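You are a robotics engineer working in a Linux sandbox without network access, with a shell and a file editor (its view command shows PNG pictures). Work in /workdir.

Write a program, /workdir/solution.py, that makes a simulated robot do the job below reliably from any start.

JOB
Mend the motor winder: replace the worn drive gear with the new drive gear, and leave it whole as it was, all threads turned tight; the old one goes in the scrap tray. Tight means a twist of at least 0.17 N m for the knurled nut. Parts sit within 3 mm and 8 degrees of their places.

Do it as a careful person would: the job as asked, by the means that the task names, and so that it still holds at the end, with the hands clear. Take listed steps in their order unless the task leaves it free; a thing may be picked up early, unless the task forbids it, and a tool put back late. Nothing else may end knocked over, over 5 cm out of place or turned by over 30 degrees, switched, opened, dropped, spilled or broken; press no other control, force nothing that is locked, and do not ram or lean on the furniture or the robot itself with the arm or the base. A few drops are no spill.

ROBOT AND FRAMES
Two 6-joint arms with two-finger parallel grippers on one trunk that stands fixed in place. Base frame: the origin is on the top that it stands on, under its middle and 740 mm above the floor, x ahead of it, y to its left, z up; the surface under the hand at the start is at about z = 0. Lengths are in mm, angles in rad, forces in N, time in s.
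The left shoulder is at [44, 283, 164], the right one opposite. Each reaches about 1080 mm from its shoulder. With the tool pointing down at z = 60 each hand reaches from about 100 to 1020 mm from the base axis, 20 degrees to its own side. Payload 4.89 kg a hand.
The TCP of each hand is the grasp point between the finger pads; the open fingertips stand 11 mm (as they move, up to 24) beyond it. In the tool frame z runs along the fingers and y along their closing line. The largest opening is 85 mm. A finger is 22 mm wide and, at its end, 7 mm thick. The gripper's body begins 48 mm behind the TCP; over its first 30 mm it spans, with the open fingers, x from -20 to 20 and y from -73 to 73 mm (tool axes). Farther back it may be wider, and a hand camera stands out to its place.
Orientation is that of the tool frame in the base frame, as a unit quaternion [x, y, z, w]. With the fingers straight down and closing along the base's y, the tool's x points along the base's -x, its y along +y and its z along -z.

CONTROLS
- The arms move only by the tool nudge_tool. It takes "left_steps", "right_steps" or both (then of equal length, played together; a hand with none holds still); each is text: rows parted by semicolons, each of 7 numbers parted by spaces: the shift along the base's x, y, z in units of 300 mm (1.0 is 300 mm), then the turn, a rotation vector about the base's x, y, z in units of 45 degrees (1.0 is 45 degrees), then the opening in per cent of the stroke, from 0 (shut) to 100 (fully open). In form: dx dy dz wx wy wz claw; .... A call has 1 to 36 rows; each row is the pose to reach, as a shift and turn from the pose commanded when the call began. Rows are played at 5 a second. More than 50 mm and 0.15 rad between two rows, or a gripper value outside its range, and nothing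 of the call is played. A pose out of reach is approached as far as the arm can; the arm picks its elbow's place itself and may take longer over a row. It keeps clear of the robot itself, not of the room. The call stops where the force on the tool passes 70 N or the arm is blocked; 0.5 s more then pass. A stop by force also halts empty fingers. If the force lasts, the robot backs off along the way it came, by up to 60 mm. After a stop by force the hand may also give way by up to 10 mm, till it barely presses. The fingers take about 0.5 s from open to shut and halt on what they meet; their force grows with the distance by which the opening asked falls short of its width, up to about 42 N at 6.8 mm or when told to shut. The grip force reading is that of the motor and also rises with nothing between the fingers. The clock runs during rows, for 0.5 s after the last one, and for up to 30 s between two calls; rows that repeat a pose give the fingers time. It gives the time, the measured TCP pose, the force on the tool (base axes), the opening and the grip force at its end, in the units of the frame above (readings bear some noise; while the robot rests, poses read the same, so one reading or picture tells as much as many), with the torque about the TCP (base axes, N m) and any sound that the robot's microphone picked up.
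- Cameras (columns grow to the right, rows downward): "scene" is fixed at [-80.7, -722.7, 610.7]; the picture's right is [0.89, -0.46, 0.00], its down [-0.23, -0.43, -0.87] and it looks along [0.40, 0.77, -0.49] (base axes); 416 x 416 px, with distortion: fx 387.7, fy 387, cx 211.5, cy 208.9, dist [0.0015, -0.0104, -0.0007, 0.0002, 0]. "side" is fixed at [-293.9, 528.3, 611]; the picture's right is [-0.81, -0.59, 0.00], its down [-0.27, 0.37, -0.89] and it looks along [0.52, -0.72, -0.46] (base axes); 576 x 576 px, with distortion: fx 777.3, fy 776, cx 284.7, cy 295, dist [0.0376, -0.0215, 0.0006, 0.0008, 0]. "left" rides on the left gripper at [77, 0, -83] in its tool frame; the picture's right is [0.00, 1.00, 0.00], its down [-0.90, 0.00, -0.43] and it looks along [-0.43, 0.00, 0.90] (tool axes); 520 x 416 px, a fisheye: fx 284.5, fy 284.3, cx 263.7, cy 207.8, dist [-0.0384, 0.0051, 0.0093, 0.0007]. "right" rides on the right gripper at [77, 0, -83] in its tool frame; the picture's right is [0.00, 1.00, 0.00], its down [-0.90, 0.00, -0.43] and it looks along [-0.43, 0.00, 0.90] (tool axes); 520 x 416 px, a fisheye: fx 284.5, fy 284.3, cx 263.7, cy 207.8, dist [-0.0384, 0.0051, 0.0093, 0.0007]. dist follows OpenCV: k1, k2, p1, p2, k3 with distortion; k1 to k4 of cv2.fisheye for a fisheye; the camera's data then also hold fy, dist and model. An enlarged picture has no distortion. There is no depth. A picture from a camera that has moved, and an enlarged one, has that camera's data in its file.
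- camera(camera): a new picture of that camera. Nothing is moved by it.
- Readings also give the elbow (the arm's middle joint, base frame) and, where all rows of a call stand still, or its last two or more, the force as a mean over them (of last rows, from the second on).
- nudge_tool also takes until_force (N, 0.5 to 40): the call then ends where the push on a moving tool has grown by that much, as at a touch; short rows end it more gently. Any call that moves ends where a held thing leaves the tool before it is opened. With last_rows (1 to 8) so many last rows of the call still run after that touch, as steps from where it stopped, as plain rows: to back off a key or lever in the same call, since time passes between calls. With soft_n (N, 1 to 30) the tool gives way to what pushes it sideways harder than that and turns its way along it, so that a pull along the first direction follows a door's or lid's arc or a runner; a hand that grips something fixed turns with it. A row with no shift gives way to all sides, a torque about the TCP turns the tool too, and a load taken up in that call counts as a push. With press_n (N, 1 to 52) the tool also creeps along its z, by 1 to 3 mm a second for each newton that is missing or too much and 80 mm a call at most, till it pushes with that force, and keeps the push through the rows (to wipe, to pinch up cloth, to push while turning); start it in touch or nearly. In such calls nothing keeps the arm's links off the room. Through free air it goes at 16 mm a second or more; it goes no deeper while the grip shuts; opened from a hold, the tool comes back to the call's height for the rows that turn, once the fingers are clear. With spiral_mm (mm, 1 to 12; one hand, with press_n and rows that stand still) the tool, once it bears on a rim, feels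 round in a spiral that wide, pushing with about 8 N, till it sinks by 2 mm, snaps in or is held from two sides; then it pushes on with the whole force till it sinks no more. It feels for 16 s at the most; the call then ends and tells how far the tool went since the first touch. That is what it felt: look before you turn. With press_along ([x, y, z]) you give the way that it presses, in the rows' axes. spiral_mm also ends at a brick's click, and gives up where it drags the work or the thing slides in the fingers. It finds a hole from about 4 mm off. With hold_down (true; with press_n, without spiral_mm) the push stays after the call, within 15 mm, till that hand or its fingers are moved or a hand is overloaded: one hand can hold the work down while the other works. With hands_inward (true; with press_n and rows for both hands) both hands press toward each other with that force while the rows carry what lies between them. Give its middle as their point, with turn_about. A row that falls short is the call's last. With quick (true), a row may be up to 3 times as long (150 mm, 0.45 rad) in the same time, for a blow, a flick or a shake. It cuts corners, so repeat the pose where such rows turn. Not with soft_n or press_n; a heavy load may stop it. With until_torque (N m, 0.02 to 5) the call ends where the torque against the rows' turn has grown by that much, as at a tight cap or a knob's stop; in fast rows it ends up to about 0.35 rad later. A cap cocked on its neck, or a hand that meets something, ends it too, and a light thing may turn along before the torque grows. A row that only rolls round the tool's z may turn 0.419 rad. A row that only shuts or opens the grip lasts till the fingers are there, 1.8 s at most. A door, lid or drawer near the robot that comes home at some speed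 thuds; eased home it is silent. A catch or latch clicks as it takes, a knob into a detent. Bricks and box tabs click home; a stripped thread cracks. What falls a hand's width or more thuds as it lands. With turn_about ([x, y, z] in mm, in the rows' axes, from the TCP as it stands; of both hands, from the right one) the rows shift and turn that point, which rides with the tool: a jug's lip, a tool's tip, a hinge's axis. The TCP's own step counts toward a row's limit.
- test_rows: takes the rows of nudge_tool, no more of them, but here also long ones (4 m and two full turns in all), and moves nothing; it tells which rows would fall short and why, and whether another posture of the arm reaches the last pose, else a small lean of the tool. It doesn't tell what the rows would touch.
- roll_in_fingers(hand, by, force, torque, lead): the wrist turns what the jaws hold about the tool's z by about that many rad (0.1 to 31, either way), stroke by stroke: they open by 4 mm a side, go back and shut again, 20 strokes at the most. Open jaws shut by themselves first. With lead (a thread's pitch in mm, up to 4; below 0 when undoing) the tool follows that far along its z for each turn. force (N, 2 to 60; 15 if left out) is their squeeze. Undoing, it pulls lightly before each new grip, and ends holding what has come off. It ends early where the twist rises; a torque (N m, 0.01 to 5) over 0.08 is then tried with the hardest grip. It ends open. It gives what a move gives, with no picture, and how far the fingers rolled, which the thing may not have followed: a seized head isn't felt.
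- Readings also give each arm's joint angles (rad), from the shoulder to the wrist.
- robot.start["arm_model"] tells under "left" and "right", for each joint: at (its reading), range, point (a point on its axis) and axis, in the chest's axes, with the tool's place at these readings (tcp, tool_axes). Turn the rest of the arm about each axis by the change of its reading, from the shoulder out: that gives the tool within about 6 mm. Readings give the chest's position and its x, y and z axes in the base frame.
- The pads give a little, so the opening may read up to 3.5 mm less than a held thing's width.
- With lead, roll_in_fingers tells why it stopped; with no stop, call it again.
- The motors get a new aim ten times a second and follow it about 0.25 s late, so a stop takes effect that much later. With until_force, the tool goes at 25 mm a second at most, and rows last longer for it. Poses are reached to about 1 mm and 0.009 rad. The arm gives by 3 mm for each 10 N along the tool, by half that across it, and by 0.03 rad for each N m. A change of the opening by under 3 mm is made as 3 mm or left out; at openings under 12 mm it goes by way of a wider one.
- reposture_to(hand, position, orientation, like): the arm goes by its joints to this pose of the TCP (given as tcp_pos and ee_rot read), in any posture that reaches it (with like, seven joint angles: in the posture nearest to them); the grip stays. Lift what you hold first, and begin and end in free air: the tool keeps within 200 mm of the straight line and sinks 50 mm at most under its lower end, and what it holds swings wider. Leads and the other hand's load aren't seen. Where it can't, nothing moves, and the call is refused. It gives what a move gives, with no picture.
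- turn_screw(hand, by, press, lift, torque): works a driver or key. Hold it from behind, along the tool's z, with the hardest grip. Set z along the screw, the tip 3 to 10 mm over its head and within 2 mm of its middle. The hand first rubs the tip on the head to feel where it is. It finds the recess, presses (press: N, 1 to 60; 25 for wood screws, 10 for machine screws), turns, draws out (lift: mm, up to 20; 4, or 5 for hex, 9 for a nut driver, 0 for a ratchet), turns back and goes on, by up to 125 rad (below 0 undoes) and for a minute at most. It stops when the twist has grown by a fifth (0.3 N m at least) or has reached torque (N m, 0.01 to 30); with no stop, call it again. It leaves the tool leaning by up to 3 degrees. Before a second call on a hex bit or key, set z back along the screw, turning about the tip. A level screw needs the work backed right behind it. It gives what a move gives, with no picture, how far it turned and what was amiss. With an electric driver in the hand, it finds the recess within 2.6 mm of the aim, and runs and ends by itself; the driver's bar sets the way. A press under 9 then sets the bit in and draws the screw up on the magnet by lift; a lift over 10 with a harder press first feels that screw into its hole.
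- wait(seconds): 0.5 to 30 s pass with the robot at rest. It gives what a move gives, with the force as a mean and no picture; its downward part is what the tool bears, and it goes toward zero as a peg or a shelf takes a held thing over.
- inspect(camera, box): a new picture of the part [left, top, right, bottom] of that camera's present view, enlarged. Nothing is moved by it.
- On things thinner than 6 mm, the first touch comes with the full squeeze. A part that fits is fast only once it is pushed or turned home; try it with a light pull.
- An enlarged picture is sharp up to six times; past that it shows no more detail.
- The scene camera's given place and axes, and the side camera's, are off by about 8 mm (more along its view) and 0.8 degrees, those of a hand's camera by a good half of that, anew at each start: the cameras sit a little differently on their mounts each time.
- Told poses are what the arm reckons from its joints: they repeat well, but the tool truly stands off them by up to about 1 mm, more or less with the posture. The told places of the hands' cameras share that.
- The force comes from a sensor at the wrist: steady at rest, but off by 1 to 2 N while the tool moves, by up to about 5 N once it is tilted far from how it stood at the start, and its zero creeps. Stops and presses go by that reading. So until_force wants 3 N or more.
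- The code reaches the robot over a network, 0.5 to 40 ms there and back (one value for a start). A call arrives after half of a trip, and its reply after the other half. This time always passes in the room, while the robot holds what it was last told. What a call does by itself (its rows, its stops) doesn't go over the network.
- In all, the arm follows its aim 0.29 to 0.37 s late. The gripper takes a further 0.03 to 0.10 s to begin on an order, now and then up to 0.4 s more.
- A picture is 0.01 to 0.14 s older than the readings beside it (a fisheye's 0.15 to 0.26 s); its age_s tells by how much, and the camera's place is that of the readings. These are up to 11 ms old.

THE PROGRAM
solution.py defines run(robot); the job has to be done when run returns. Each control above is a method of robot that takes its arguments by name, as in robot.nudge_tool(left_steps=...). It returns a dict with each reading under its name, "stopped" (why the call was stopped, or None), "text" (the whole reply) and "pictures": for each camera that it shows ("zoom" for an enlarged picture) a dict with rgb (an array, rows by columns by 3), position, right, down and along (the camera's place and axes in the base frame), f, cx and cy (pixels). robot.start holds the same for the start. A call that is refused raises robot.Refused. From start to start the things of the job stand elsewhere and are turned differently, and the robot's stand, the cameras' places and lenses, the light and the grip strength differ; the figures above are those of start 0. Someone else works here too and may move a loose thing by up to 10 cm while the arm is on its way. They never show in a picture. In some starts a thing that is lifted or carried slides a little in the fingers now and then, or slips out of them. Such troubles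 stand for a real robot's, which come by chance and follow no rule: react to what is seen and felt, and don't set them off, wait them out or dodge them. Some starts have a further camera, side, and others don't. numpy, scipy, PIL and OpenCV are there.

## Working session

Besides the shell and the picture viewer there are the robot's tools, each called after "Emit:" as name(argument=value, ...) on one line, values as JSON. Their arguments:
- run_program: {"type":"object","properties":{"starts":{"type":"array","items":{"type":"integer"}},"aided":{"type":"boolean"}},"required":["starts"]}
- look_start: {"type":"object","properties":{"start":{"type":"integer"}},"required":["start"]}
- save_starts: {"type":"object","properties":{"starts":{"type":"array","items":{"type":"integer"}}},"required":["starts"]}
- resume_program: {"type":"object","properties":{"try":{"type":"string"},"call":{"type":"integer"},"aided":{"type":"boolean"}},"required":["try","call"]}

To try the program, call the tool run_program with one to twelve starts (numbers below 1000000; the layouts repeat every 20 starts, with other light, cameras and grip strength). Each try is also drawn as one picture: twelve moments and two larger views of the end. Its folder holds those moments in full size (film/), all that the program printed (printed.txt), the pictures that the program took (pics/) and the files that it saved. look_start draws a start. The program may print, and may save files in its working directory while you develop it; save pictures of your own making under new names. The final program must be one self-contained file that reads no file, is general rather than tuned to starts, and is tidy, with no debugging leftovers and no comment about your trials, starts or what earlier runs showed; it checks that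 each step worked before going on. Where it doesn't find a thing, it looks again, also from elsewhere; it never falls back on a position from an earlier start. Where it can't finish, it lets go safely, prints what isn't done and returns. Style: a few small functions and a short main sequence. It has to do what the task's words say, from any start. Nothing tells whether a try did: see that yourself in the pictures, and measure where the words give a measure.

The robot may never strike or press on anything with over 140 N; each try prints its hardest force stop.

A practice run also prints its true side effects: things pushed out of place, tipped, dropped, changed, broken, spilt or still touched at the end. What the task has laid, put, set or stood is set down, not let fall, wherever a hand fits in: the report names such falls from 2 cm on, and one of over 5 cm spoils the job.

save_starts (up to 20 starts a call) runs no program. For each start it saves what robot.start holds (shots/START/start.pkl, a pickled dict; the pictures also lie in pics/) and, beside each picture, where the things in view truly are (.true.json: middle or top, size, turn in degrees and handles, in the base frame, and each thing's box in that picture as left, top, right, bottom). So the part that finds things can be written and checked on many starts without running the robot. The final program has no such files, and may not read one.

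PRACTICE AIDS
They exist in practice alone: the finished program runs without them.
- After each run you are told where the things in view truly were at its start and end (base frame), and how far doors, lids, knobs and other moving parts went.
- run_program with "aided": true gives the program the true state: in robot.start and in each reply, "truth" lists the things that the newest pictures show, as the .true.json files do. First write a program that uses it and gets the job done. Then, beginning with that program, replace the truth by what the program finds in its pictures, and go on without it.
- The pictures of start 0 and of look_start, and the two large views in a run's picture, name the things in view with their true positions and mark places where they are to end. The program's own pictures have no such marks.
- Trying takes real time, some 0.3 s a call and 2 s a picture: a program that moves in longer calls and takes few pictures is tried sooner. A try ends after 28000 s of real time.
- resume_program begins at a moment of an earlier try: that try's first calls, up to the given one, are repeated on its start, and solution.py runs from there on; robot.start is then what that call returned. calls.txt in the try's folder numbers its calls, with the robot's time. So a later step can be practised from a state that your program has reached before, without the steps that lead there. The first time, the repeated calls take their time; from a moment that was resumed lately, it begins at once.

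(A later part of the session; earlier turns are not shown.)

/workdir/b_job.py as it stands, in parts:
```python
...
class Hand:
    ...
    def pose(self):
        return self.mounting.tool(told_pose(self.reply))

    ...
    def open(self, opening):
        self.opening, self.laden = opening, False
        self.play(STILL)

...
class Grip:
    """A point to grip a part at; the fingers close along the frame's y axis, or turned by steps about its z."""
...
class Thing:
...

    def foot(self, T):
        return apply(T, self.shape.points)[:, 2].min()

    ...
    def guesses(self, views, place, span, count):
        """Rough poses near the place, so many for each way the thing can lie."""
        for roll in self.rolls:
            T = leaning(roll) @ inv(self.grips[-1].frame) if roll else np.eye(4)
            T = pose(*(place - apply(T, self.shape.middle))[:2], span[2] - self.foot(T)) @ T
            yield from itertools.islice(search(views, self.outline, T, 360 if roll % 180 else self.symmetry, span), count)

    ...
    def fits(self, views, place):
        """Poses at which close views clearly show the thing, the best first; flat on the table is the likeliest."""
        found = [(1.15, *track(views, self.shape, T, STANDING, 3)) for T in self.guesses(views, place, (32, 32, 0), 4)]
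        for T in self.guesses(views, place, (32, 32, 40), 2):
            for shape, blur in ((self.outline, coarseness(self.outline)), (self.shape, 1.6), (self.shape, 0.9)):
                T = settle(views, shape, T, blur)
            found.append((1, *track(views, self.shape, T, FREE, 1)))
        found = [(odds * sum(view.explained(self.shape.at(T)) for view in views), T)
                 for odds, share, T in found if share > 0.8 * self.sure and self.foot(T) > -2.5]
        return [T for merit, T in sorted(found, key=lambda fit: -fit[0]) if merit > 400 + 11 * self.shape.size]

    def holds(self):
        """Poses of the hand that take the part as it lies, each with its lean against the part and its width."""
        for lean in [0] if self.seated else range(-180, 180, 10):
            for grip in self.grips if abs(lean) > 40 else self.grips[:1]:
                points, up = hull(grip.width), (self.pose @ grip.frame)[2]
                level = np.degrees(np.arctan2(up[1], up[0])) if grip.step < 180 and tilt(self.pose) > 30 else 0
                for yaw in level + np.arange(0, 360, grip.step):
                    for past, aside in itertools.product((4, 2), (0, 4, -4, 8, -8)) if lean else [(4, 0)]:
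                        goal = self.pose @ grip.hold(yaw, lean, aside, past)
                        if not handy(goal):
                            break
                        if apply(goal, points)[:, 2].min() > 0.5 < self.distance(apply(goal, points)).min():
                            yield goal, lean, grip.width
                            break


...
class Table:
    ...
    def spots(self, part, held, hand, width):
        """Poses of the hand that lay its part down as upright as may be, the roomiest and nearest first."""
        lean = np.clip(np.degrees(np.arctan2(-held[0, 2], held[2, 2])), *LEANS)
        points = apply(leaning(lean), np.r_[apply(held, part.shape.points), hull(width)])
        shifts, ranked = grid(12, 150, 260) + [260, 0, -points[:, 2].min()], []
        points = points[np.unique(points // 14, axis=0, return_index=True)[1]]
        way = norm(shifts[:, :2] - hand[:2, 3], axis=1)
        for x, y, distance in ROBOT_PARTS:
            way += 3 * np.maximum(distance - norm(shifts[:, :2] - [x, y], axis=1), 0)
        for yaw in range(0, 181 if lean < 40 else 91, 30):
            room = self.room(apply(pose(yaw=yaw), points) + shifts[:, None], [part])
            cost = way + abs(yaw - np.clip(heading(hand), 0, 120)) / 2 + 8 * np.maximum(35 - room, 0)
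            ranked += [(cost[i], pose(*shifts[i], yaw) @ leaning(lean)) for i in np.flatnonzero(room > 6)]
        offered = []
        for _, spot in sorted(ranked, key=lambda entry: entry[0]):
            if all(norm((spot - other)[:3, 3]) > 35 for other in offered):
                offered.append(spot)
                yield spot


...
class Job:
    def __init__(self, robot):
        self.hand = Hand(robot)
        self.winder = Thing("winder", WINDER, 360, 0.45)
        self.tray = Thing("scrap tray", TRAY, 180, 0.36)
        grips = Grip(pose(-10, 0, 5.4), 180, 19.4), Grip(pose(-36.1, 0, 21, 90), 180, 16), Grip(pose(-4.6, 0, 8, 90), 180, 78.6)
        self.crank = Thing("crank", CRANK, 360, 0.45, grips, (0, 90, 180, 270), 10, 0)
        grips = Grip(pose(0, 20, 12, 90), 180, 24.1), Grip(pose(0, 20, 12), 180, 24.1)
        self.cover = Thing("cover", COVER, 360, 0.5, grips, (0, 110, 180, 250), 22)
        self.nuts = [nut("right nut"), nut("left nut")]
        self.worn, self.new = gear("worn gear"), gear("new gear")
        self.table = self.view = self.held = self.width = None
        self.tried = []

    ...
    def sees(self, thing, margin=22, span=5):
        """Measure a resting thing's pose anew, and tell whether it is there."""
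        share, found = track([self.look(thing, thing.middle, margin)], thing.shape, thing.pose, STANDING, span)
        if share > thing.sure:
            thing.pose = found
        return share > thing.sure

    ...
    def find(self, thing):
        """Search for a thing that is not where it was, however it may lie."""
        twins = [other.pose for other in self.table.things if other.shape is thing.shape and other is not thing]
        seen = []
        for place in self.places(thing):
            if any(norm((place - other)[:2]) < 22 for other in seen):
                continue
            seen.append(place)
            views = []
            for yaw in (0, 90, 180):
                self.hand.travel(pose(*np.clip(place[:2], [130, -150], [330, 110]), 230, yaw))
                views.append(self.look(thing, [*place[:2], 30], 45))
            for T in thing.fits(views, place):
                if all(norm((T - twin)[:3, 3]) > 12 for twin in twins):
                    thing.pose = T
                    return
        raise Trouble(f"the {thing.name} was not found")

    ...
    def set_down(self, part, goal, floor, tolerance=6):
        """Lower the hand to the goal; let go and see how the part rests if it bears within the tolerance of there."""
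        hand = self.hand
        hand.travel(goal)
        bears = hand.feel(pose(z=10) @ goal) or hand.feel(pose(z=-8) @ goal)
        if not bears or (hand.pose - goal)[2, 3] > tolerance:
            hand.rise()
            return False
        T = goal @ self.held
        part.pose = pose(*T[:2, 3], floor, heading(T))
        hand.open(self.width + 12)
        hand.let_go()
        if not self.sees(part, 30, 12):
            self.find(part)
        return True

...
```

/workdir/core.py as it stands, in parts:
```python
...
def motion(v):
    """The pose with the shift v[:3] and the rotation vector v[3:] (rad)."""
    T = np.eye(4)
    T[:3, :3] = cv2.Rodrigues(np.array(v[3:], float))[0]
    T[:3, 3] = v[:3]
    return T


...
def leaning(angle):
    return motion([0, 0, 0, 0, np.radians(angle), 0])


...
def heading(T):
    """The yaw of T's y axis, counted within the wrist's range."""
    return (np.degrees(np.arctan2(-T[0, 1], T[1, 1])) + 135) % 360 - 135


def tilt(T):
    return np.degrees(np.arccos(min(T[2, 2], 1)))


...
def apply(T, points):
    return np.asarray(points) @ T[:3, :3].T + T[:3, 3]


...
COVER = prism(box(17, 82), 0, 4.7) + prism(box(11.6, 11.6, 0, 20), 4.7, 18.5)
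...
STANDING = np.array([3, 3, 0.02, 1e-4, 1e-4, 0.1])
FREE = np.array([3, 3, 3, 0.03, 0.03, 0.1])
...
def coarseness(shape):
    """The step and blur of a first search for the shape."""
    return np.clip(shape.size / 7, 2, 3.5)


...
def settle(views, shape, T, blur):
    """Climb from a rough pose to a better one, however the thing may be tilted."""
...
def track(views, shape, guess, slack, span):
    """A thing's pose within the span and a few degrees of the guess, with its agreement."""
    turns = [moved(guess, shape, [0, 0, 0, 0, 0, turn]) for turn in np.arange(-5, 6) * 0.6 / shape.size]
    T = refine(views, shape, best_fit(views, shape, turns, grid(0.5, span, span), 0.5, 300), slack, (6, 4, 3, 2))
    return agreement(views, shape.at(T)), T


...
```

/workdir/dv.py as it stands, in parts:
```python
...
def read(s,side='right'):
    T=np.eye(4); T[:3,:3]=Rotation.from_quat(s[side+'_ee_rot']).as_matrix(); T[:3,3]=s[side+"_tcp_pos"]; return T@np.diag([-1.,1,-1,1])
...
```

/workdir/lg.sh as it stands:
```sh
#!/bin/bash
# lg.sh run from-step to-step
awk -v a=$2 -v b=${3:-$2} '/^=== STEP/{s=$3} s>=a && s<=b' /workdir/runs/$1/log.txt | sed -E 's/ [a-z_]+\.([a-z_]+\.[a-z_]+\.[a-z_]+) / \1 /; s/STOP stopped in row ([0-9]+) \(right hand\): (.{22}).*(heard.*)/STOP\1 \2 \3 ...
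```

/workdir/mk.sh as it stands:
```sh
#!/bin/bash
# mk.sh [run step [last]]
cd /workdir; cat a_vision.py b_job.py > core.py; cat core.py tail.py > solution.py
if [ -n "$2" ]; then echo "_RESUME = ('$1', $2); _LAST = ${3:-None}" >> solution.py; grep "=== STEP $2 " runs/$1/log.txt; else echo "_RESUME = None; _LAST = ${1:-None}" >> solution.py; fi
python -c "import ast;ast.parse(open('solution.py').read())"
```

```bash
cd /workdir && for s in 124 126 131 132 136; do echo $s; grep -A1 "put_on.sits_well.look PIC knurled" runs/021_start$s/log.txt | grep -v "^--" | cut -c1-150; done; W=160 ./lg.sh 021_start136 8 8 | grep -A12 "CHOSE.*lean 150" | tail -32
```

```text
124
473 screw_on.put_on.sits_well.look PIC knurled n [332, 132, 7] y68.0 t0 f0.0; knurled n [253, -13, 129] y48.0 t1 f122.0
    FIT NUT 0.84 253.5 -11.7 122.6 y108.1 t(-0.7 -0.2)  from guess 0.2 -0.3 0.4 y-11.9 t(-0.7 -0.7)  in hand 0.0 0.0 -27.0 y183.1 t(-0.5 -0.5)
737 screw_on.put_on.sits_well.look PIC knurled n [253, 132, 130] y-35.0 t2 f123.0; knurled n [252, -12, 77] y31.0 t0 f71.0
    FIT NUT 0.78 253.4 132.6 124.1 y205.1 t(1.1 1.2)  from guess -0.5 0.2 0.6 y-4.9 t(1.0 1.3)  in hand -0.5 0.3 -26.0 y-50.1 t(1.2 1.5)
126
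485 screw_on.put_on.sits_well.look PIC knurled n [271, -24, 7] y68.0 t0 f0.0; knurled n [202, -112, 129] y59.0 t1 f123.0
    FIT NUT 0.80 202.6 -111.5 123.4 y-90.6 t(-1.2 0.5)  from guess -0.3 0.3 0.6 y-0.7 t(-1.0 0.5)  in hand 0.5 0.0 -26.2 y14.2 t(-1.2 0.2)
637 screw_on.put_on.sits_well.look PIC knurled n [202, 32, 130] y30.0 t0 f123.0; knurled n [202, -112, 77] y30.0 t0 f71.0
    FIT NUT 0.78 202.6 32.5 123.3 y30.0 t(-0.3 -0.2)  from guess 0.2 0.0 0.2 y-0.0 t(-0.1 -0.2)  in hand -0.2 0.2 -26.2 y105.2 t(-0.4 -0.5)
131
515 screw_on.put_on.sits_well.look PIC knurled n [202, -112, 131] y0.0 t2 f124.0; knurled n [217, -298, 12] y-162.0 t90 f-5.0
    FIT NUT 0.88 202.8 -112.0 124.5 y-90.5 t(2.3 0.5)  from guess -0.3 0.8 0.4 y-0.6 t(1.9 0.2)  in hand 0.5 0.4 -25.8 y-15.6 t(2.1 0.3)
746 screw_on.put_on.sits_well.look PIC knurled n [202, -112, 77] y-34.0 t0 f71.0; knurled n [203, 32, 130] y120.0 t1 f123.0
    FIT NUT 0.75 203.3 31.5 123.8 y-120.3 t(-0.8 -0.4)  from guess -0.3 0.2 0.7 y-0.6 t(-1.1 -0.2)  in hand -0.2 0.1 -26.3 y-30.5 t(-0.9 -0.4)
132
501 screw_on.put_on.sits_well.look PIC knurled n [201, -111, 129] y-150.0 t0 f123.0; knurled n [358, -124, 13] y-174.0 t136 f-2.0
    FIT NUT 0.83 202.2 -110.6 123.1 y-89.7 t(0.5 0.1)  from guess -0.7 -0.5 0.3 y0.5 t(0.1 0.1)  in hand -0.6 0.2 -27.0 y-14.5 t(0.4 0.1)
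729 screw_on.put_on.sits_well.look PIC knurled n [202, -112, 77] y175.0 t0 f71.0; knurled n [203, 32, 129] y120.0 t1 f123.0
    FIT NUT 0.69 204.5 32.3 123.2 y-30.3 t(0.4 -1.2)  from guess 0.6 0.2 0.3 y-0.0 t(0.2 -1.1)  in hand 0.6 0.2 -27.0 y60.2 t(0.2 -0.8)
136
561 screw_on.put_on.sits_well.look PIC knurled n [285, 36, 7] y67.0 t0 f0.0; knurled n [202, -112, 129] y-30.0 t2 f122.0
    FIT NUT 0.79 202.5 -111.9 123.1 y-119.7 t(1.2 1.3)  from guess -0.4 -0.3 0.5 y0.5 t(0.8 0.6)  in hand -0.6 0.3 -26.8 y-29.7 t(0.5 0.9)
679 screw_on.put_on.sits_well.look PIC knurled n [203, 32, 131] y-60.0 t0 f125.0; knurled n [202, -112, 77] y-56.0 t0 f71.0
    FIT NUT 0.75 203.5 31.4 124.9 y-90.3 t(0.1 -0.1)  from guess -0.2 0.4 0.2 y-0.3 t(-0.1 -0.2)  in hand -0.1 0.1 -25.8 y0.0 t(-0.2 -0.3)
    CHOSE of 80 216.7 -177.0 27.3 y124.0 t(0.0 -30.0) w 24.25 room 12.7 lean 150
514 go_over.travel.go t1044 230.8 -196.9 149.8 y123.7 t(0.0 -30.3) F [0.7,-0.8,-0.9] Tz 0.05 op 38.0   
516 sees.look.look PIC knurled n [285,36,7] y67.0 t0 f0.0; knurled n [215,-174,7] y-132.0 t180 f0.0
    FIT NUT 0.81 214.3 -173.7 13.0 y48.0 t(0.0 180.0)  from guess 0.1 0.5 -0.0 y-0.9 t(-0.0 -0.0)  in hand -44.4 1.1 -132.6 y-73.7 t(-3.2 -166.4)
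517 go_over.choose.reaches TEST right hand would fall short: row 2,3,4,5 (row 2: the arm would meet the robot's body; s
518 go_over.choose.reaches TEST right hand would fall short: row 2,3,4,5,6 (row 2: the arm would meet the robot's body
519 go_over.choose.reaches TEST right hand would fall short: row 3,4,5 (row 3: the arm would meet the robot's body; shor
520 go_over.choose.reaches TEST every row is in reach
    CHOSE of 80 216.0 -176.9 27.3 y118.7 t(0.0 -30.0) w 24.25 room 13.6 lean 150
521 go_over.travel.go t1046 228.2 -199.0 149.8 y118.8 t(0.4 -29.6) F [0.8,-0.5,-1.0] Tz 0.08 op 38.0   
522 take.approach.feel t1051 227.8 -199.3 71.0 y118.8 t(0.3 -30.3) F [1.1,-0.7,-0.4] Tz 0.1 op 38.0 {'force': 8}  
523 take.approach.feel t1053 221.4 -186.2 45.9 y118.7 t(0.1 -29.5) F [0.9,-1.4,0.0] Tz 0.08 op 38.0 {'force': 8}  
525 sees.look.look PIC knurled n [285,36,7] y67.0 t0 f0.0; knurled n [215,-174,7] y-132.0 t180 f0.0
    FIT NUT 0.85 214.8 -174.1 13.0 y47.7 t(0.0 180.0)  from guess -0.1 -0.7 -0.0 y0.2 t(-0.0 -0.0)  in hand -4.2 0.0 -35.4 y-68.4 t(-3.8 -164.7)
526 take.approach.feel t1057 219.5 -183.5 40.1 y118.3 t(0.5 -29.8) F [0.7,-0.8,0.0] Tz 0.07 op 38.0 {'force': 8}  
527 take.approach.feel t1059 217.0 -177.1 26.7 y118.2 t(0.3 -30.2) F [1.0,-1.7,-0.3] Tz 0.07 op 38.0 {'force': 8}  
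528 shut_on.shut.open t1060 217.1 -177.1 26.7 y118.5 t(0.2 -30.3) F [0.9,-1.4,-0.3] Tz 0.08 op 23.2   
529 take.feel t1063 216.6 -177.1 42.0 y118.6 t(0.3 -30.2) F [0.9,-1.1,-0.6] Tz 0.07 op 23.2 {'force': 12}  
530 take.rise.go t1064 216.5 -177.3 149.9 y118.6 t(0.3 -30.2) F [0.7,-0.8,-1.3] Tz 0.05 op 23.2   
531 park.reaches TEST every row is in reach
532 set_down.travel.go t1069 284.5 -239.5 150.1 y89.9 t(0.1 54.9) F [0.1,0.7,-1.5] Tz 0.06 op 23.2   
```

```bash
cd /workdir && python - <<'E'
def rep(a,b):
    global s
    assert s.count(a)==1,(a,s.count(a)); s=s.replace(a,b)
s=open('b_job.py').read()
rep('''    def foot(self, T):''','''    def overturned(self, T):
        """Whether this is the cover on its back: too long to turn end over end, it is rolled on to its side."""
        return self.shape is COVER and tilt(T) > 140

    def foot(self, T):''')
rep("for lean in [0] if self.seated else range(-180, 180, 10):","for lean in [0] if self.seated else [180] if self.overturned(self.pose) else range(-180, 180, 10):")
rep('''        points = apply(leaning(lean), np.r_''','''        attitude = motion([0, 0, 0, 1.05, 0, 0]) if part.overturned(held) else leaning(lean)
        points = apply(attitude, np.r_''')
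rep("for yaw in range(0, 181 if lean < 40 else 91, 30):","for yaw in range(0, 181 if tilt(attitude) < 40 else 91, 30):")
rep("pose(*shifts[i], yaw) @ leaning(lean))","pose(*shifts[i], yaw) @ attitude)")
rep('''        grips = Grip(pose(0, 20, 12, 90), 180, 24.1), Grip(pose(0, 20, 12), 180, 24.1)
''','''        plate = [Grip(pose(0, y, 2, 90), 180, 34) for y in (0, 25, -25, 50)]
        grips = Grip(pose(0, 20, 12, 90), 180, 24.1), *plate, Grip(pose(0, 20, 12), 180, 24.1)
''')
rep('''        twins = [other.pose for other''','''        twins = [other.middle for other''')
rep('''                if all(norm((T - twin)[:3, 3]) > 12 for twin in twins):''','''                if all(norm(apply(T, thing.shape.middle) - twin) > thing.shape.size for twin in twins):''')
rep('''        if not self.sees(part, 30, 12):
            self.find(part)
        return True''','''        if tilt(T) > 20 or not self.sees(part, 30, 12):
            self.find(part)
        return True''')
rep('''        found = [(1.15, *track(views, self.shape, T, STANDING, 3)) for T in self.guesses(views, place, (32, 32, 0), 4)]
        for T in self.guesses(views, place, (32, 32, 40), 2):
            for shape, blur in ((self.outline, coarseness(self.outline)), (self.shape, 1.6), (self.shape, 0.9)):
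                T = settle(views, shape, T, blur)
            found.append((1, *track(views, self.shape, T, FREE, 1)))
''','''        flat, found = list(self.guesses(views, place, (32, 32, 0), 4)), []
        for T in self.guesses(views, place, (32, 32, 40), 2):
            for shape, blur in ((self.outline, coarseness(self.outline)), (self.shape, 1.6), (self.shape, 0.9)):
                T = settle(views, shape, T, blur)
            found.append((1, *track(views, self.shape, T, FREE, 1)))
            flat += [pose(*T[:2, 3], 0, heading(T))] * bool(tilt(T) < 10 and T[2, 3] < 5)
        found += [(1.15, *track(views, self.shape, T, STANDING, 3)) for T in flat]
''')
open('b_job.py','w').write(s)
E
./mk.sh 021_start135 4 6; grep -n -A4 "DROP" runs/021_start135/log.txt | cut -c1-120; grep -A4 "DROP" runs/021_start127/log.txt | cut -c1-120;  grep -A4 "the held thing left" runs/021_start134/log.txt | cut -c1-120; grep STEP runs/021_start134/log.txt
```

```text
=== STEP 4 park cover after call 177 cpu 55
219:    DROP after row 1 of 4
220-195 park.set_down.travel.go t358 177.3 76.7 149.6 y89.7 t(-0.3 0.5) F [0.0, 0.4, 0.4] Tz -0.01 op 45.1   
221-196 park.set_down.travel.go t360 177.2 76.8 149.6 y90.0 t(0.2 0.3) F [0.1, 0.3, 0.5] Tz -0.02 op 0.0   
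222-197 bring.let_go.open t361 177.2 76.8 149.5 y90.0 t(0.2 0.3) F [0.2, 0.2, 0.7] Tz -0.02 op 14.0   
223-    FIND cover last 176.7 57.2 118.9 y0.3 t(0.0 0.3)
    DROP after row 1 of 3
202 park.set_down.travel.go t368 116.1 -47.8 149.2 y89.9 t(0.1 0.4) F [-1.0, 0.4, -0.1] Tz 0.0 op 44.8   
203 park.set_down.travel.go t369 116.1 -47.7 149.5 y89.9 t(0.2 0.4) F [-0.7, 0.5, 0.1] Tz -0.01 op 0.0   
204 bring.let_go.open t370 116.1 -47.7 149.5 y89.9 t(0.2 0.4) F [-0.8, 0.5, 0.1] Tz 0.0 op 14.1   
    FIND cover last 116.0 -67.4 118.4 y-0.1 t(0.1 0.6)
514 bring.take.rise.go t1018 128.0 132.2 149.8 y60.3 t(0.2 0.3) F [-0.2, -0.5, -0.6] Tz -0.03 op 0.0  STOP stopped in ro
515 bring.let_go.open t1019 128.0 132.2 149.7 y60.3 t(0.2 0.3) F [-0.2, -0.4, -0.4] Tz -0.03 op 14.0   
    FIND cover last 118.0 115.0 118.7 y-29.9 t(0.0 -0.0)
516 bring.find.travel.go t1022 130.6 110.5 230.3 y-0.0 t(0.2 0.1) F [-0.6, -0.5, -0.4] Tz -0.03 op 14.0   
517 bring.find.look.look t1022 130.5 110.4 230.3 y0.1 t(0.1 0.1) F [-0.3, -0.5, -0.3] Tz -0.03 op 14.0   
=== STEP 0 prepare  after call 0 cpu 1
=== STEP 1 park crank after call 23 cpu 45
=== STEP 2 park right nut after call 83 cpu 81
=== STEP 3 park left nut after call 180 cpu 108
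=== STEP 4 park cover after call 247 cpu 111
=== STEP 5 scrap worn gear after call 341 cpu 329
=== STEP 6 fit new gear after call 445 cpu 384
=== STEP 7 fit cover after call 498 cpu 396
```

```bash
cd /workdir && ls && cat mk.sh && wc -l a_vision.py b_job.py && cat b_job.py
```

```text
M.pkl
a_vision.py
b_job.py
col.py
core.py
drops.py
dv.py
dv2.py
ev.sh
fails.py
gt_cover.pkl
gt_crank.pkl
gt_gear.pkl
gt_nut.pkl
lg.sh
m1.png
m2.png
m3.png
m4.png
m_scene.png
mk.sh
mkd.sh
mkdr.py
mock.py
mont.py
old
pics
runs
seq.py
shots
solution.py
start0
t1.py
t10.py
t11.py
t12.py
t13.py
t14.py
t2.py
t3.py
t4.py
t5.py
t6.py
t7.pkl
t7.py
t8.py
t9.py
tab.py
tail.py
tail_drop.py
#!/bin/bash
# mk.sh [run step [last]]
cd /workdir; cat a_vision.py b_job.py > core.py; cat core.py tail.py > solution.py
if [ -n "$2" ]; then echo "_RESUME = ('$1', $2); _LAST = ${3:-None}" >> solution.py; grep "=== STEP $2 " runs/$1/log.txt; else echo "_RESUME = None; _LAST = ${1:-None}" >> solution.py; fi
python -c "import ast;ast.parse(open('solution.py').read())"
  417 a_vision.py
  667 b_job.py
 1084 total


# ---------------------------------------------------------------- the hand

class Trouble(Exception):
    """A step did not work."""


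def told_pose(reply, side="right"):
    T = pose(*reply[side + "_tcp_pos"])
    T[:3, :3] = Rotation.from_quat(reply[side + "_ee_rot"]).as_matrix() * [-1, 1, -1]
    return T


def camera_pose(picture):
    T = pose(*picture["position"])
    T[:3, :3] = Rotation.from_matrix(np.c_[picture["right"], picture["down"], picture["along"]]).as_matrix()
    return T


def steps(a, b, length=45, least=1):
    """Rows that lead straight from pose a to pose b, the wrist rolling within its range."""
    start, end = (np.r_[T[:3, 3], rotvec(pose(yaw=-heading(T)) @ T), heading(T)] for T in (a, b))
    way = end - start
    count = max(least, int(max(norm(way[:3]) / length, (norm(way[3:6]) + np.radians(abs(way[6]))) / 0.14)) + 1)
    return [[*(v - start)[:3], *np.degrees(rotvec(pose(yaw=v[6]) @ motion(v[:6]) @ inv(a)))]
            for v in np.linspace(start, end, count + 1)[1:]]


def text(rows, opening):
    """Rows of a shift (mm) and a turn (degrees) in the robot's own units."""
    return ";".join(" ".join(f"{v:.5f}" for v in [*np.divide(row, [300] * 3 + [45] * 3), min(opening, 85) / 0.85])
                    for row in rows)


def tips(width):
    """How far the fingertips stand beyond the TCP at that opening."""
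    return np.sqrt(57 ** 2 - (width / 2 - 5.5) ** 2) - 33.5


def hull(width):
    """Points all over the hand, its camera and the wrist, as the fingers close on that width."""
    side = np.r_[grid(5.5, 11, 5.5, 22) + [0, 8, 22], grid(14, 14, 14, 14) + [0, 19, 38]] + [0, width / 2, -tips(width)]
    slices = ((0, 20, 73, 45), (0, 38, 45, 90), (-77, 24, 24, 60), (0, 50, 50, 170), (0, 60, 60, 260))
    body = [grid(0.5, 1, 1) * [hx, hy, 0] + [x, 0, z] for x, hx, hy, z in slices]
    return np.concatenate([side, side * [1, -1, 1], *body])


STILL = [[0] * 6]
CARRY_HEIGHT = 150


class Hand:
    """The right hand with its camera."""

    def __init__(self, robot):
        self.robot, self.reply, self.opening, self.laden = robot, robot.start, 85, False
        self.lens = robot.start["pictures"]["right"]
        self.told_camera = inv(told_pose(robot.start)) @ camera_pose(self.lens)
        self.mounting = Mounting(self.told_camera, np.eye(4))

    @property
    def pose(self):
        return self.mounting.tool(told_pose(self.reply))

    @property
    def twist(self):
        return self.reply["right_torque"][2]

    def play(self, rows, **options):
        """Play the rows and tell whether something stopped them."""
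        self.reply = self.robot.nudge_tool(right_steps=text(rows, self.opening), **options)
        if self.laden and (self.reply["right_opening"] < 4 or "left the tool" in (self.reply["stopped"] or "")):
            self.laden = False
            raise Trouble("the part slipped out of the fingers")
        return bool(self.reply["stopped"])

    def go(self, goal):
        rows = steps(self.pose, goal)
        if len(rows) > 36:
            self.play(rows[:len(rows) // 2])
            rows = steps(self.pose, goal)
        if self.play(rows) or norm((self.pose - goal)[:3, 3]) > 5:
            raise Trouble("the hand did not get to its place")

    def rise(self):
        if self.pose[2, 3] < CARRY_HEIGHT - 5:
            self.go(raised(self.pose, CARRY_HEIGHT))

    def travel(self, goal):
        """Go over everything to a place above the goal."""
        self.rise()
        self.go(raised(goal, max(goal[2, 3], CARRY_HEIGHT)))

    def feel(self, goal, force=4):
        """Move gently toward the goal and tell whether the hand met something."""
        return self.play(steps(self.pose, goal, 4.5, 9)[:36], until_force=force)

    def approach(self, goal, *distances):
        """Go gently to each of the distances behind the goal."""
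        for T in (goal @ pose(z=distance) for distance in distances):
            if self.feel(T, 8) or norm((self.pose - T)[:3, 3]) > 4:
                raise Trouble("the hand met something on its way down")

    def roll(self, angle, sink=0, **options):
        angles = np.linspace(0, angle, int(abs(angle) / 23.5) + 2)[not sink:]
        return self.play([[0, 0, -sink, 0, 0, a] for a in angles], **options)

    def open(self, opening):
        self.opening, self.laden = opening, False
        self.play(STILL)

    def shut(self, width):
        self.open(0)
        self.laden = self.reply["right_opening"] >= 4
        if abs(self.reply["right_opening"] - width) > 3.5:
            raise Trouble("the fingers did not shut on the part")
        return self.reply["right_opening"]

    def let_go(self):
        """Lower whatever is held till it bears, open the fingers and draw back."""
        if self.laden:
            self.feel(raised(self.pose, 10))
        if self.opening == 0:
            self.open(self.reply["right_opening"] + 14)
        if self.pose[2, 3] < CARRY_HEIGHT - 25:
            self.go(self.pose @ pose(z=25))
        self.rise()

    def reaches(self, goal):
        """Whether the arm can come down to the goal, straight and along the fingers."""
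        near = goal @ pose(z=50)
        rows = steps(self.pose, raised(near, CARRY_HEIGHT), 100)[-1::-4][::-1]
        rows += [steps(self.pose, T)[-1] for T in (near, goal, raised(goal, CARRY_HEIGHT))]
        return "every row is in reach" in self.robot.test_rows(right_steps=text(rows, self.opening))["text"]

    def look(self, point, radius):
        """An enlarged picture of what lies within the radius of the point."""
        self.play(STILL)
        ray = apply(inv(self.pose @ self.mounting.camera), point)
        angle = np.arctan2(norm(ray[:2]), ray[2])
        middle = self.lens["f"] * angle * ray[:2] / norm(ray[:2]) + [self.lens["cx"], self.lens["cy"]]
        half = np.clip(self.lens["f"] * np.arctan(radius / norm(ray)), 44, 200)
        middle = np.clip(middle, half, np.array(self.lens["rgb"].shape[1::-1]) - half)
        region = [int(v) for v in (*(middle - half), *(middle + half))]
        picture = self.robot.inspect(camera="right", box=region)["pictures"]["zoom"]
        told = camera_pose(picture) @ inv(self.told_camera)
        told[:3, 3] = self.reply["right_tcp_pos"]
        return View(picture, point, told, self.reply["right_opening"], self.mounting)


# ---------------------------------------------------------------- the things on the table

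@dataclass
class Grip:
    """A point to grip a part at; the fingers close along the frame's y axis, or turned by steps about its z."""
    frame: np.ndarray
    step: float
    width: float

    def hold(self, yaw=0, lean=0, aside=0, past=4):
        """The hand's pose in the part's frame, with the fingertips so far past the point."""
        return self.frame @ pose(yaw=yaw) @ leaning(lean) @ pose(aside, 0, tips(self.width) - past)


@dataclass(eq=False)
class Thing:
    name: str
    shape: Shape
    symmetry: float             # the turn after which it looks the same
    sure: float                 # the agreement from which it counts as seen
    grips: tuple = ()           # the first is for fitting it, the others for setting it upright
    rolls: tuple = (0,)         # the ways it can lie, as leans about the last grip's closing line
    entry: float = 0            # how far it slides on to its seat
    yaw: float = 90             # the hand's heading at the seat
    pose: np.ndarray = None
    seat: np.ndarray = None

    @property
    def outline(self):
        return BLANK if self.shape is GEAR else self.shape

    @property
    def middle(self):
        return apply(self.pose, self.shape.middle)

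    @property
    def seated(self):
        off = inv(self.seat) @ self.pose
        return tilt(off) < 8 and norm(off[:2, 3]) < 4 and -3 < off[2, 3] < self.entry

    def overturned(self, T):
        """Whether this is the cover on its back: too long to turn end over end, it is rolled on to its side."""
        return self.shape is COVER and tilt(T) > 140

    def foot(self, T):
        return apply(T, self.shape.points)[:, 2].min()

    def distance(self, points):
        """How far the points are from the thing, at least."""
        local = apply(inv(self.pose), points)
        near, distance = norm(local, axis=-1) < self.shape.size + 80, np.full(local.shape[:-1], 99.0)
        distance[near] = np.min([(local[near] @ s[:, :3].T + s[:, 3]).max(1) for s in self.shape.solids], axis=0)
        return distance

    def guesses(self, views, place, span, count):
        """Rough poses near the place, so many for each way the thing can lie."""
        for roll in self.rolls:
            T = leaning(roll) @ inv(self.grips[-1].frame) if roll else np.eye(4)
            T = pose(*(place - apply(T, self.shape.middle))[:2], span[2] - self.foot(T)) @ T
            yield from itertools.islice(search(views, self.outline, T, 360 if roll % 180 else self.symmetry, span), count)

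    def sightings(self, views):
        """Poses at which a survey may show the thing, the likeliest first."""
        found = [track([view], self.shape, T, STANDING, 5)
                 for view in views for T in self.guesses([view], view.aim, (180, 120, 0), 3)]
        return [T for _, T in sorted(found, key=lambda fit: -fit[0])]

    def fits(self, views, place):
        """Poses at which close views clearly show the thing, the best first; flat on the table is the likeliest."""
        flat, found = list(self.guesses(views, place, (32, 32, 0), 4)), []
        for T in self.guesses(views, place, (32, 32, 40), 2):
            for shape, blur in ((self.outline, coarseness(self.outline)), (self.shape, 1.6), (self.shape, 0.9)):
                T = settle(views, shape, T, blur)
            found.append((1, *track(views, self.shape, T, FREE, 1)))
            flat += [pose(*T[:2, 3], 0, heading(T))] * bool(tilt(T) < 10 and T[2, 3] < 5)
        found += [(1.15, *track(views, self.shape, T, STANDING, 3)) for T in flat]
        found = [(odds * sum(view.explained(self.shape.at(T)) for view in views), T)
                 for odds, share, T in found if share > 0.8 * self.sure and self.foot(T) > -2.5]
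        return [T for merit, T in sorted(found, key=lambda fit: -fit[0]) if merit > 400 + 11 * self.shape.size]

    def holds(self):
        """Poses of the hand that take the part as it lies, each with its lean against the part and its width."""
        for lean in [0] if self.seated else [180] if self.overturned(self.pose) else range(-180, 180, 10):
            for grip in self.grips if abs(lean) > 40 else self.grips[:1]:
                points, up = hull(grip.width), (self.pose @ grip.frame)[2]
                level = np.degrees(np.arctan2(up[1], up[0])) if grip.step < 180 and tilt(self.pose) > 30 else 0
                for yaw in level + np.arange(0, 360, grip.step):
                    for past, aside in itertools.product((4, 2), (0, 4, -4, 8, -8)) if lean else [(4, 0)]:
                        goal = self.pose @ grip.hold(yaw, lean, aside, past)
                        if not handy(goal):
                            break
                        if apply(goal, points)[:, 2].min() > 0.5 < self.distance(apply(goal, points)).min():
                            yield goal, lean, grip.width
                            break


def handy(T):
    """Whether the wrist can take that attitude close to the table."""
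    return -95 < heading(T) < 190 and -0.65 < T[2, 0] < 0.55 and abs(T[2, 1]) < 0.45 and T[2, 2] > 0


LEANS = (-30, 55)
ROBOT_PARTS = [(0, 0, 190), (44, 283, 260), (44, -283, 240)]


class Table:
    """Tells how much room is left by the known things and by whatever else the pictures show."""

    def __init__(self, views, things):
        self.things = things
        sheet = (grid(2, 210, 340) + [230, 0, 0]).reshape(341, 211, 3)
        contrast = np.ma.median(np.ma.masked_invalid([view.contrast(sheet) for view in views]), axis=0).filled(1)
        patches = ndimage.label(ndimage.binary_opening(contrast < 0.08, iterations=2))[0]
        free = patches == np.bincount(patches[patches > 0]).argmax()
        known = [planes - [0, 0, 0, 8] for thing in things for planes in thing.shape.at(thing.pose).solids]
        free |= ~views[0].open_to(sheet.reshape(-1, 3), known).reshape(free.shape)
        free = np.pad(free, 60)
        self.free = 2 * (ndimage.distance_transform_edt(free) - ndimage.distance_transform_edt(~free))

    def room(self, points, without):
        """The least room round each set of points; unknown things count as higher the wider they are."""
        cells = [(points[..., 1] + 460) / 2, (points[..., 0] + 100) / 2]
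        room = ndimage.map_coordinates(self.free, cells, order=1, cval=-130) + np.maximum(points[..., 2] - 40, 0) / 2
        for thing in self.things:
            if thing not in without:
                room = np.minimum(room, thing.distance(points))
        return room.min(-1)

    def spots(self, part, held, hand, width):
        """Poses of the hand that lay its part down as upright as may be, the roomiest and nearest first."""
        lean = np.clip(np.degrees(np.arctan2(-held[0, 2], held[2, 2])), *LEANS)
        attitude = motion([0, 0, 0, 1.05, 0, 0]) if part.overturned(held) else leaning(lean)
        points = apply(attitude, np.r_[apply(held, part.shape.points), hull(width)])
        shifts, ranked = grid(12, 150, 260) + [260, 0, -points[:, 2].min()], []
        points = points[np.unique(points // 14, axis=0, return_index=True)[1]]
        way = norm(shifts[:, :2] - hand[:2, 3], axis=1)
        for x, y, distance in ROBOT_PARTS:
            way += 3 * np.maximum(distance - norm(shifts[:, :2] - [x, y], axis=1), 0)
        for yaw in range(0, 181 if tilt(attitude) < 40 else 91, 30):
            room = self.room(apply(pose(yaw=yaw), points) + shifts[:, None], [part])
            cost = way + abs(yaw - np.clip(heading(hand), 0, 120)) / 2 + 8 * np.maximum(35 - room, 0)
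            ranked += [(cost[i], pose(*shifts[i], yaw) @ attitude) for i in np.flatnonzero(room > 6)]
        offered = []
        for _, spot in sorted(ranked, key=lambda entry: entry[0]):
            if all(norm((spot - other)[:3, 3]) > 35 for other in offered):
                offered.append(spot)
< truncated lines 357-403 >
...ing.camera = hand.told_camera
            views, close = self.survey(overlook), []
            rough = winder.sightings(views)[0]
            for yaw, y, z in ((180, 45, 190), (180, -45, 160), (90, 0, 170), (0, -45, 190), (0, 45, 160)):
                hand.travel(pose(*apply(rough, [0, y, z]), yaw))
                close.append(hand.look(apply(rough, [0, 0, 60]), 115))
            winder.pose = calibrate(close, rough)
            if agreement(close, WINDER.at(winder.pose)) > winder.sure:
                return views
        raise Trouble("the winder was not found")

    def prepare(self):
        """Put the left hand aside, find the things and map the table."""
        hand = self.hand
        aside = steps(told_pose(hand.reply, "left"), pose(480, 290, 480), least=12)
        hand.play(steps(hand.pose, OVERLOOKS[0], least=12), left_steps=text(aside, 85))
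        views = self.find_winder()
        self.winder.shape = BODY
        parts = [self.worn, self.cover, self.crank, *self.nuts]
        for part, seat in zip(parts, (GEAR_SEAT, COVER_SEAT, CRANK_SEAT, *NUT_SEATS)):
            part.pose, part.seat = self.winder.pose @ seat, self.winder.pose @ seat
        self.new.seat = self.worn.seat
        for thing in (self.tray, self.new):
            thing.pose = next(T for T in thing.sightings(views) if tilt(T) < 5)
        self.table = Table(views, [self.winder, self.tray, self.new, *parts])

    def look(self, thing, point, margin):
        """A view of the thing's place that knows what other things hide."""
        self.view = self.hand.look(point, thing.shape.size + margin)
        for other in self.table.things:
            if other is not thing:
                self.view.in_front += other.shape[:0].at(other.pose)
        return self.view

    def sees(self, thing, margin=22, span=5):
        """Measure a resting thing's pose anew, and tell whether it is there."""
        share, found = track([self.look(thing, thing.middle, margin)], thing.shape, thing.pose, STANDING, span)
        if share > thing.sure:
            thing.pose = found
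        return share > thing.sure

    def expect(self, thing, margin=22, span=5):
        if not self.sees(thing, margin, span):
            raise Trouble(f"the {thing.name} is not where it should be")

    def sits_well(self, part):
        """Measure how the part sits in the fingers, and tell whether it is straight enough to be fitted."""
        part.pose = self.hand.pose @ self.held
        view = self.hand.look(part.middle, part.shape.size + 8)
        share, found = track([view], part.shape, view.tool @ self.held, FREE, 6)
        if share > part.sure:
            part.pose, self.held = found, inv(view.tool) @ found
        return share > part.sure and tilt(self.held) < 7

    def places(self, thing):
        """Where to seek a thing: where it was last, where surveys may show it, and on the winder."""
        yield thing.middle
        for overlook, shift in zip(OVERLOOKS, ([0, 0, 0], [40, -150, 0], [170, 0, 0])):
            for T in thing.sightings(self.survey(overlook, [*np.add(TILES, shift), thing.middle * [1, 1, 0]]))[:5]:
                yield apply(T, thing.shape.middle)
            yield from apply(self.winder.pose, grid(55, 0, 55))

    def find(self, thing):
        """Search for a thing that is not where it was, however it may lie."""
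        twins = [other.middle for other in self.table.things if other.shape is thing.shape and other is not thing]
        seen = []
        for place in self.places(thing):
            if any(norm((place - other)[:2]) < 22 for other in seen):
                continue
            seen.append(place)
            views = []
            for yaw in (0, 90, 180):
                self.hand.travel(pose(*np.clip(place[:2], [130, -150], [330, 110]), 230, yaw))
                views.append(self.look(thing, [*place[:2], 30], 45))
            for T in thing.fits(views, place):
                if all(norm(apply(T, thing.shape.middle) - twin) > thing.shape.size for twin in twins):
                    thing.pose = T
                    return
        raise Trouble(f"the {thing.name} was not found")

    # ---- taking up and laying down

    def choose(self, options, without, yaw=80):
        """The handiest of the options (a pose of the hand, its width and a cost) that has room and is in reach."""
        def cost(option):
            goal, width, own = option
            room = self.table.room(apply(goal, hull(width)), without)
            failed = sum(norm((T - goal)[:3, 3]) < 15 and norm(rotvec(inv(T) @ goal)) < 0.3 for T in self.tried)
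            return own + abs(heading(goal) - yaw) + 15 * max(12 - room, 0) + 1000 * (room < 1) + 300 * failed

        for goal, width, _ in sorted(options, key=cost)[:80]:
            if self.hand.reaches(goal):
                return goal, width
        raise Trouble("the place is out of reach")

    def go_over(self, part):
        """Choose a hold and go above it. A part that lies is taken so that it can be set down most nearly upright."""
        options = [(goal, width, 100 * bool(lean) + 1.5 * tilt(goal) + abs(lean) + 3 * abs(lean - np.clip(lean, *LEANS)))
                   for goal, lean, width in part.holds()]
        goal, self.width = self.choose(options, [part], part.yaw if part.seated else 80)
        self.hand.opening = self.width + 14
        self.hand.travel(goal @ pose(z=50))
        return inv(part.pose) @ goal

    def shut_on(self, part, on_flats):
        """Shut the fingers; on a nut's corners, try again a little further round."""
        hand = self.hand
        self.held = inv(hand.pose) @ part.pose
        further = part.pose @ pose(yaw=15 * np.sign(45 - heading(hand.pose))) @ inv(part.pose)
        for _ in range(2 * on_flats):
            if hand.shut(self.width) < self.width:
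                break
            hand.open(self.width + 10)
            hand.go(further @ hand.pose)
        else:
            hand.shut(self.width)
        self.held = inv(hand.pose) @ part.pose

    def take(self, part):
        """Come down on the part, looking at it on the way, grip it and lift it."""
        hand = self.hand
        hand.travel(pose(*self.winder.pose[:3, 3], np.clip(heading(hand.pose), -90, 180)))
        self.go_over(part)
        self.expect(part, 40, 12)
        if part.shape is GEAR and tilt(part.pose) < 5 and not part.seated:
            part.pose = squared(self.view, part.pose)
        hold = self.go_over(part)
        self.tried.append(part.pose @ hold)
        hand.approach(part.pose @ hold, 50, 22)
        self.expect(part)
        hand.approach(part.pose @ hold, 14, 0)
        self.shut_on(part, part.shape is NUT and tilt(hold) < 5)
        if part.seated and abs((part.pose - part.seat)[2, 3]) < 1.5:
            part.seat[:] = pose(*part.pose[:2, 3], part.seat[2, 3], heading(part.pose))
        if part.seated and part.shape is NUT:
            self.unscrew(part)
        elif hand.feel(pose(z=part.entry + 3) @ hand.pose, 12):
            raise Trouble(f"the {part.name} does not come free")
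        self.tried = []
        hand.rise()

    def set_down(self, part, goal, floor, tolerance=6):
        """Lower the hand to the goal; let go and see how the part rests if it bears within the tolerance of there."""
        hand = self.hand
        hand.travel(goal)
        bears = hand.feel(pose(z=10) @ goal) or hand.feel(pose(z=-8) @ goal)
        if not bears or (hand.pose - goal)[2, 3] > tolerance:
            hand.rise()
            return False
        T = goal @ self.held
        part.pose = pose(*T[:2, 3], floor, heading(T))
        hand.open(self.width + 12)
        hand.let_go()
        if tilt(T) > 20 or not self.sees(part, 30, 12):
            self.find(part)
        return True

    def park(self, part):
        """Lay the held part on the table; one that hangs askew bears too early, and is let go at last all the same."""
        spots = filter(self.hand.reaches, itertools.islice(self.table.spots(part, self.held, self.hand.pose, self.width), 25))
        for spot, tolerance in zip(spots, (6, 20, 45, 90)):
            if self.set_down(part, spot, 0, tolerance):
                return True
        raise Trouble(f"there is no place for the {part.name}")

    def in_tray(self, part):
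        return norm((self.tray.middle - part.middle)[:2]) < 36 and part.foot(part.pose) < 8

    def scrap(self, part):
        hand, tray = self.hand, self.tray
        for _ in range(3):
            goals = [pose(*tray.pose[:2, 3], 46, yaw) @ leaning(lean)
                     for yaw in range(-90, 181, 45) for lean in (0, -12, 12, -24, 24)]
            hand.travel(self.choose([(T, self.width, 5 * tilt(T)) for T in goals], [part, tray])[0])
            if not self.sits_well(part):
                return False
            if not self.sees(tray, 40, 30):
                self.find(tray)
            elif self.set_down(part, pose(*(tray.pose - part.pose)[:2, 3], 4 - part.foot(part.pose)) @ hand.pose, 4):
                if self.sees(tray, 40, 30) and self.in_tray(part):
                    return True
                raise Trouble(f"the {part.name} is not in the tray")
        return False

    # ---- at the winder

    def put_on(self, part, depth=0):
        """Thread the held part on to its seat, or to within the depth of it; tells whether that worked."""
        hand = self.hand
        seats = [pose(z=depth) @ part.seat @ pose(yaw=a) for a in np.arange(0, 360, part.symmetry)]
        seat = min(seats, key=lambda seat: abs(heading(seat @ inv(self.held)) - part.yaw))

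        def height():
            return (hand.pose @ self.held - seat)[2, 3]

        for attempt in range(4):
            hand.travel(seat @ inv(self.held))
            if not self.sits_well(part):
                return False
            if not hand.feel(pose(z=part.entry - depth + 4) @ seat @ inv(self.held), 6):
                hand.feel(pose(z=-4) @ seat @ inv(self.held), 6)
            if height() > 2 and self.sits_well(part) and attempt and height() > 2:
                hand.play(STILL * 2, press_n=8, spiral_mm=2, press_along=[0, 0, -1])
            if abs(height()) < 2.5:
                part.pose = seat
                hand.open(self.width + 10)
                return True
            hand.feel(pose(z=part.entry) @ hand.pose, 15)
        return False

    def regrip(self, part, yaw, height, on_flats=False):
        """Take a nut anew with the wrist turned back to the yaw."""
        hand = self.hand
        if hand.laden:
            hand.open(self.width + 10)
        hand.roll(yaw - heading(hand.pose))
        part.pose = pose(*part.seat[:2, 3], part.seat[2, 3] + height, yaw - 15)
        hand.go(part.pose @ part.grips[0].hold())
        self.shut_on(part, on_flats)

    def unscrew(self, part):
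        hand, height = self.hand, (part.pose - part.seat)[2, 3]
        for _ in range(12):
            turn = STROKE[1] - heading(hand.pose)
            hand.roll(turn)
            height += PITCH * turn / 360
            if height > THREAD + 0.7 and not hand.feel(pose(z=part.entry) @ hand.pose, 6):
                return
            self.regrip(part, STROKE[0], min(height, THREAD + 0.5), height > THREAD - 0.2)
        raise Trouble(f"the {part.name} does not come off")

    def screw_on(self, part):
        hand, height = self.hand, THREAD
        if not self.put_on(part, height):
            return False
        for _ in range(14):
            self.regrip(part, STROKE[1], max(height, 0))
            if hand.roll(STROKE[0] - heading(hand.pose), 0.8 * (height > 1), until_torque=0.12):
                if height > 2:
                    raise Trouble(f"the {part.name} jams on its thread")
                if self.tighten():
                    part.pose = part.seat.copy()
                    hand.open(self.width + 10)
                    return True
            height -= PITCH * (STROKE[1] - heading(hand.pose)) / 360
        raise Trouble(f"the {part.name} does not get tight")

    def tighten(self):
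        """Turn on in small steps, and tell whether the twist has held at the mark for two of them."""
        hand, before = self.hand, 0
        for _ in range(20):
            if heading(hand.pose) < STROKE[0]:
                break
            hand.roll(-4)
            if min(before, hand.twist) > TIGHT:
                return True
            before = hand.twist
        return False

    def fit(self, part):
        """Put the held part back on the winder and look that it sits there."""
        if not (self.screw_on if part.shape is NUT else self.put_on)(part):
            return False
        self.hand.let_go()
        self.expect(part)
        return True

    # ---- whole steps

    def bring(self, part, deliver):
        """Take the part from wherever it is and deliver it. If it is held awry, lay it down; if it is lost, seek it."""
        for _ in range(8):
            try:
                self.take(part)
                if tilt(self.held) < 7 and deliver(part):
                    return
                self.park(part)
                if deliver == self.park:
                    return
            except Trouble as trouble:
                print(f"Trying again: {trouble}.")
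                if self.hand.opening == 0:
                    part.pose = self.hand.pose @ self.held
                self.hand.let_go()
                self.find(part)
        raise Trouble(f"the {part.name} could not be brought to its place")

    def check_tray(self):
        """Look that the worn gear is still in the tray."""
        for thing in (self.tray, self.worn):
            self.hand.travel(pose(*np.clip(thing.pose[:2, 3], [130, -150], [330, 110]), 230, 90))
            if not self.sees(thing, 40, 12):
                self.find(thing)
        if not self.in_tray(self.worn):
            self.bring(self.worn, self.scrap)

    def withdraw(self):
        self.hand.let_go()
        self.hand.travel(OVERLOOKS[0])


def plan(job):
    """The steps of the job in their order, each with its words."""
    off = [(f"take off the {part.name}", job.bring, part, job.park) for part in (job.crank, *job.nuts, job.cover)]
    on = [(f"fit the {part.name}", job.bring, part, job.fit) for part in (job.new, job.cover, *job.nuts, job.crank)]
    return [("find the things", job.prepare), *off, ("scrap the worn gear", job.bring, job.worn, job.scrap), *on,
            ("check the scrap tray", job.check_tray)]


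def run(robot):
    job = Job(robot)
    todo = plan(job)
    try:
        while todo:
            _, step, *arguments = todo[0]
            step(*arguments)
            todo.pop(0)
        print("The winder is mended and the worn gear is in the scrap tray.")
    except (Trouble, robot.Refused) as trouble:
        print(f"Stopped: {trouble}. Not done: {', '.join(words for words, *_ in todo)}.")
    try:
        job.withdraw()
    except (Trouble, robot.Refused) as trouble:
        print(f"The hand could not be drawn back: {trouble}.")
```

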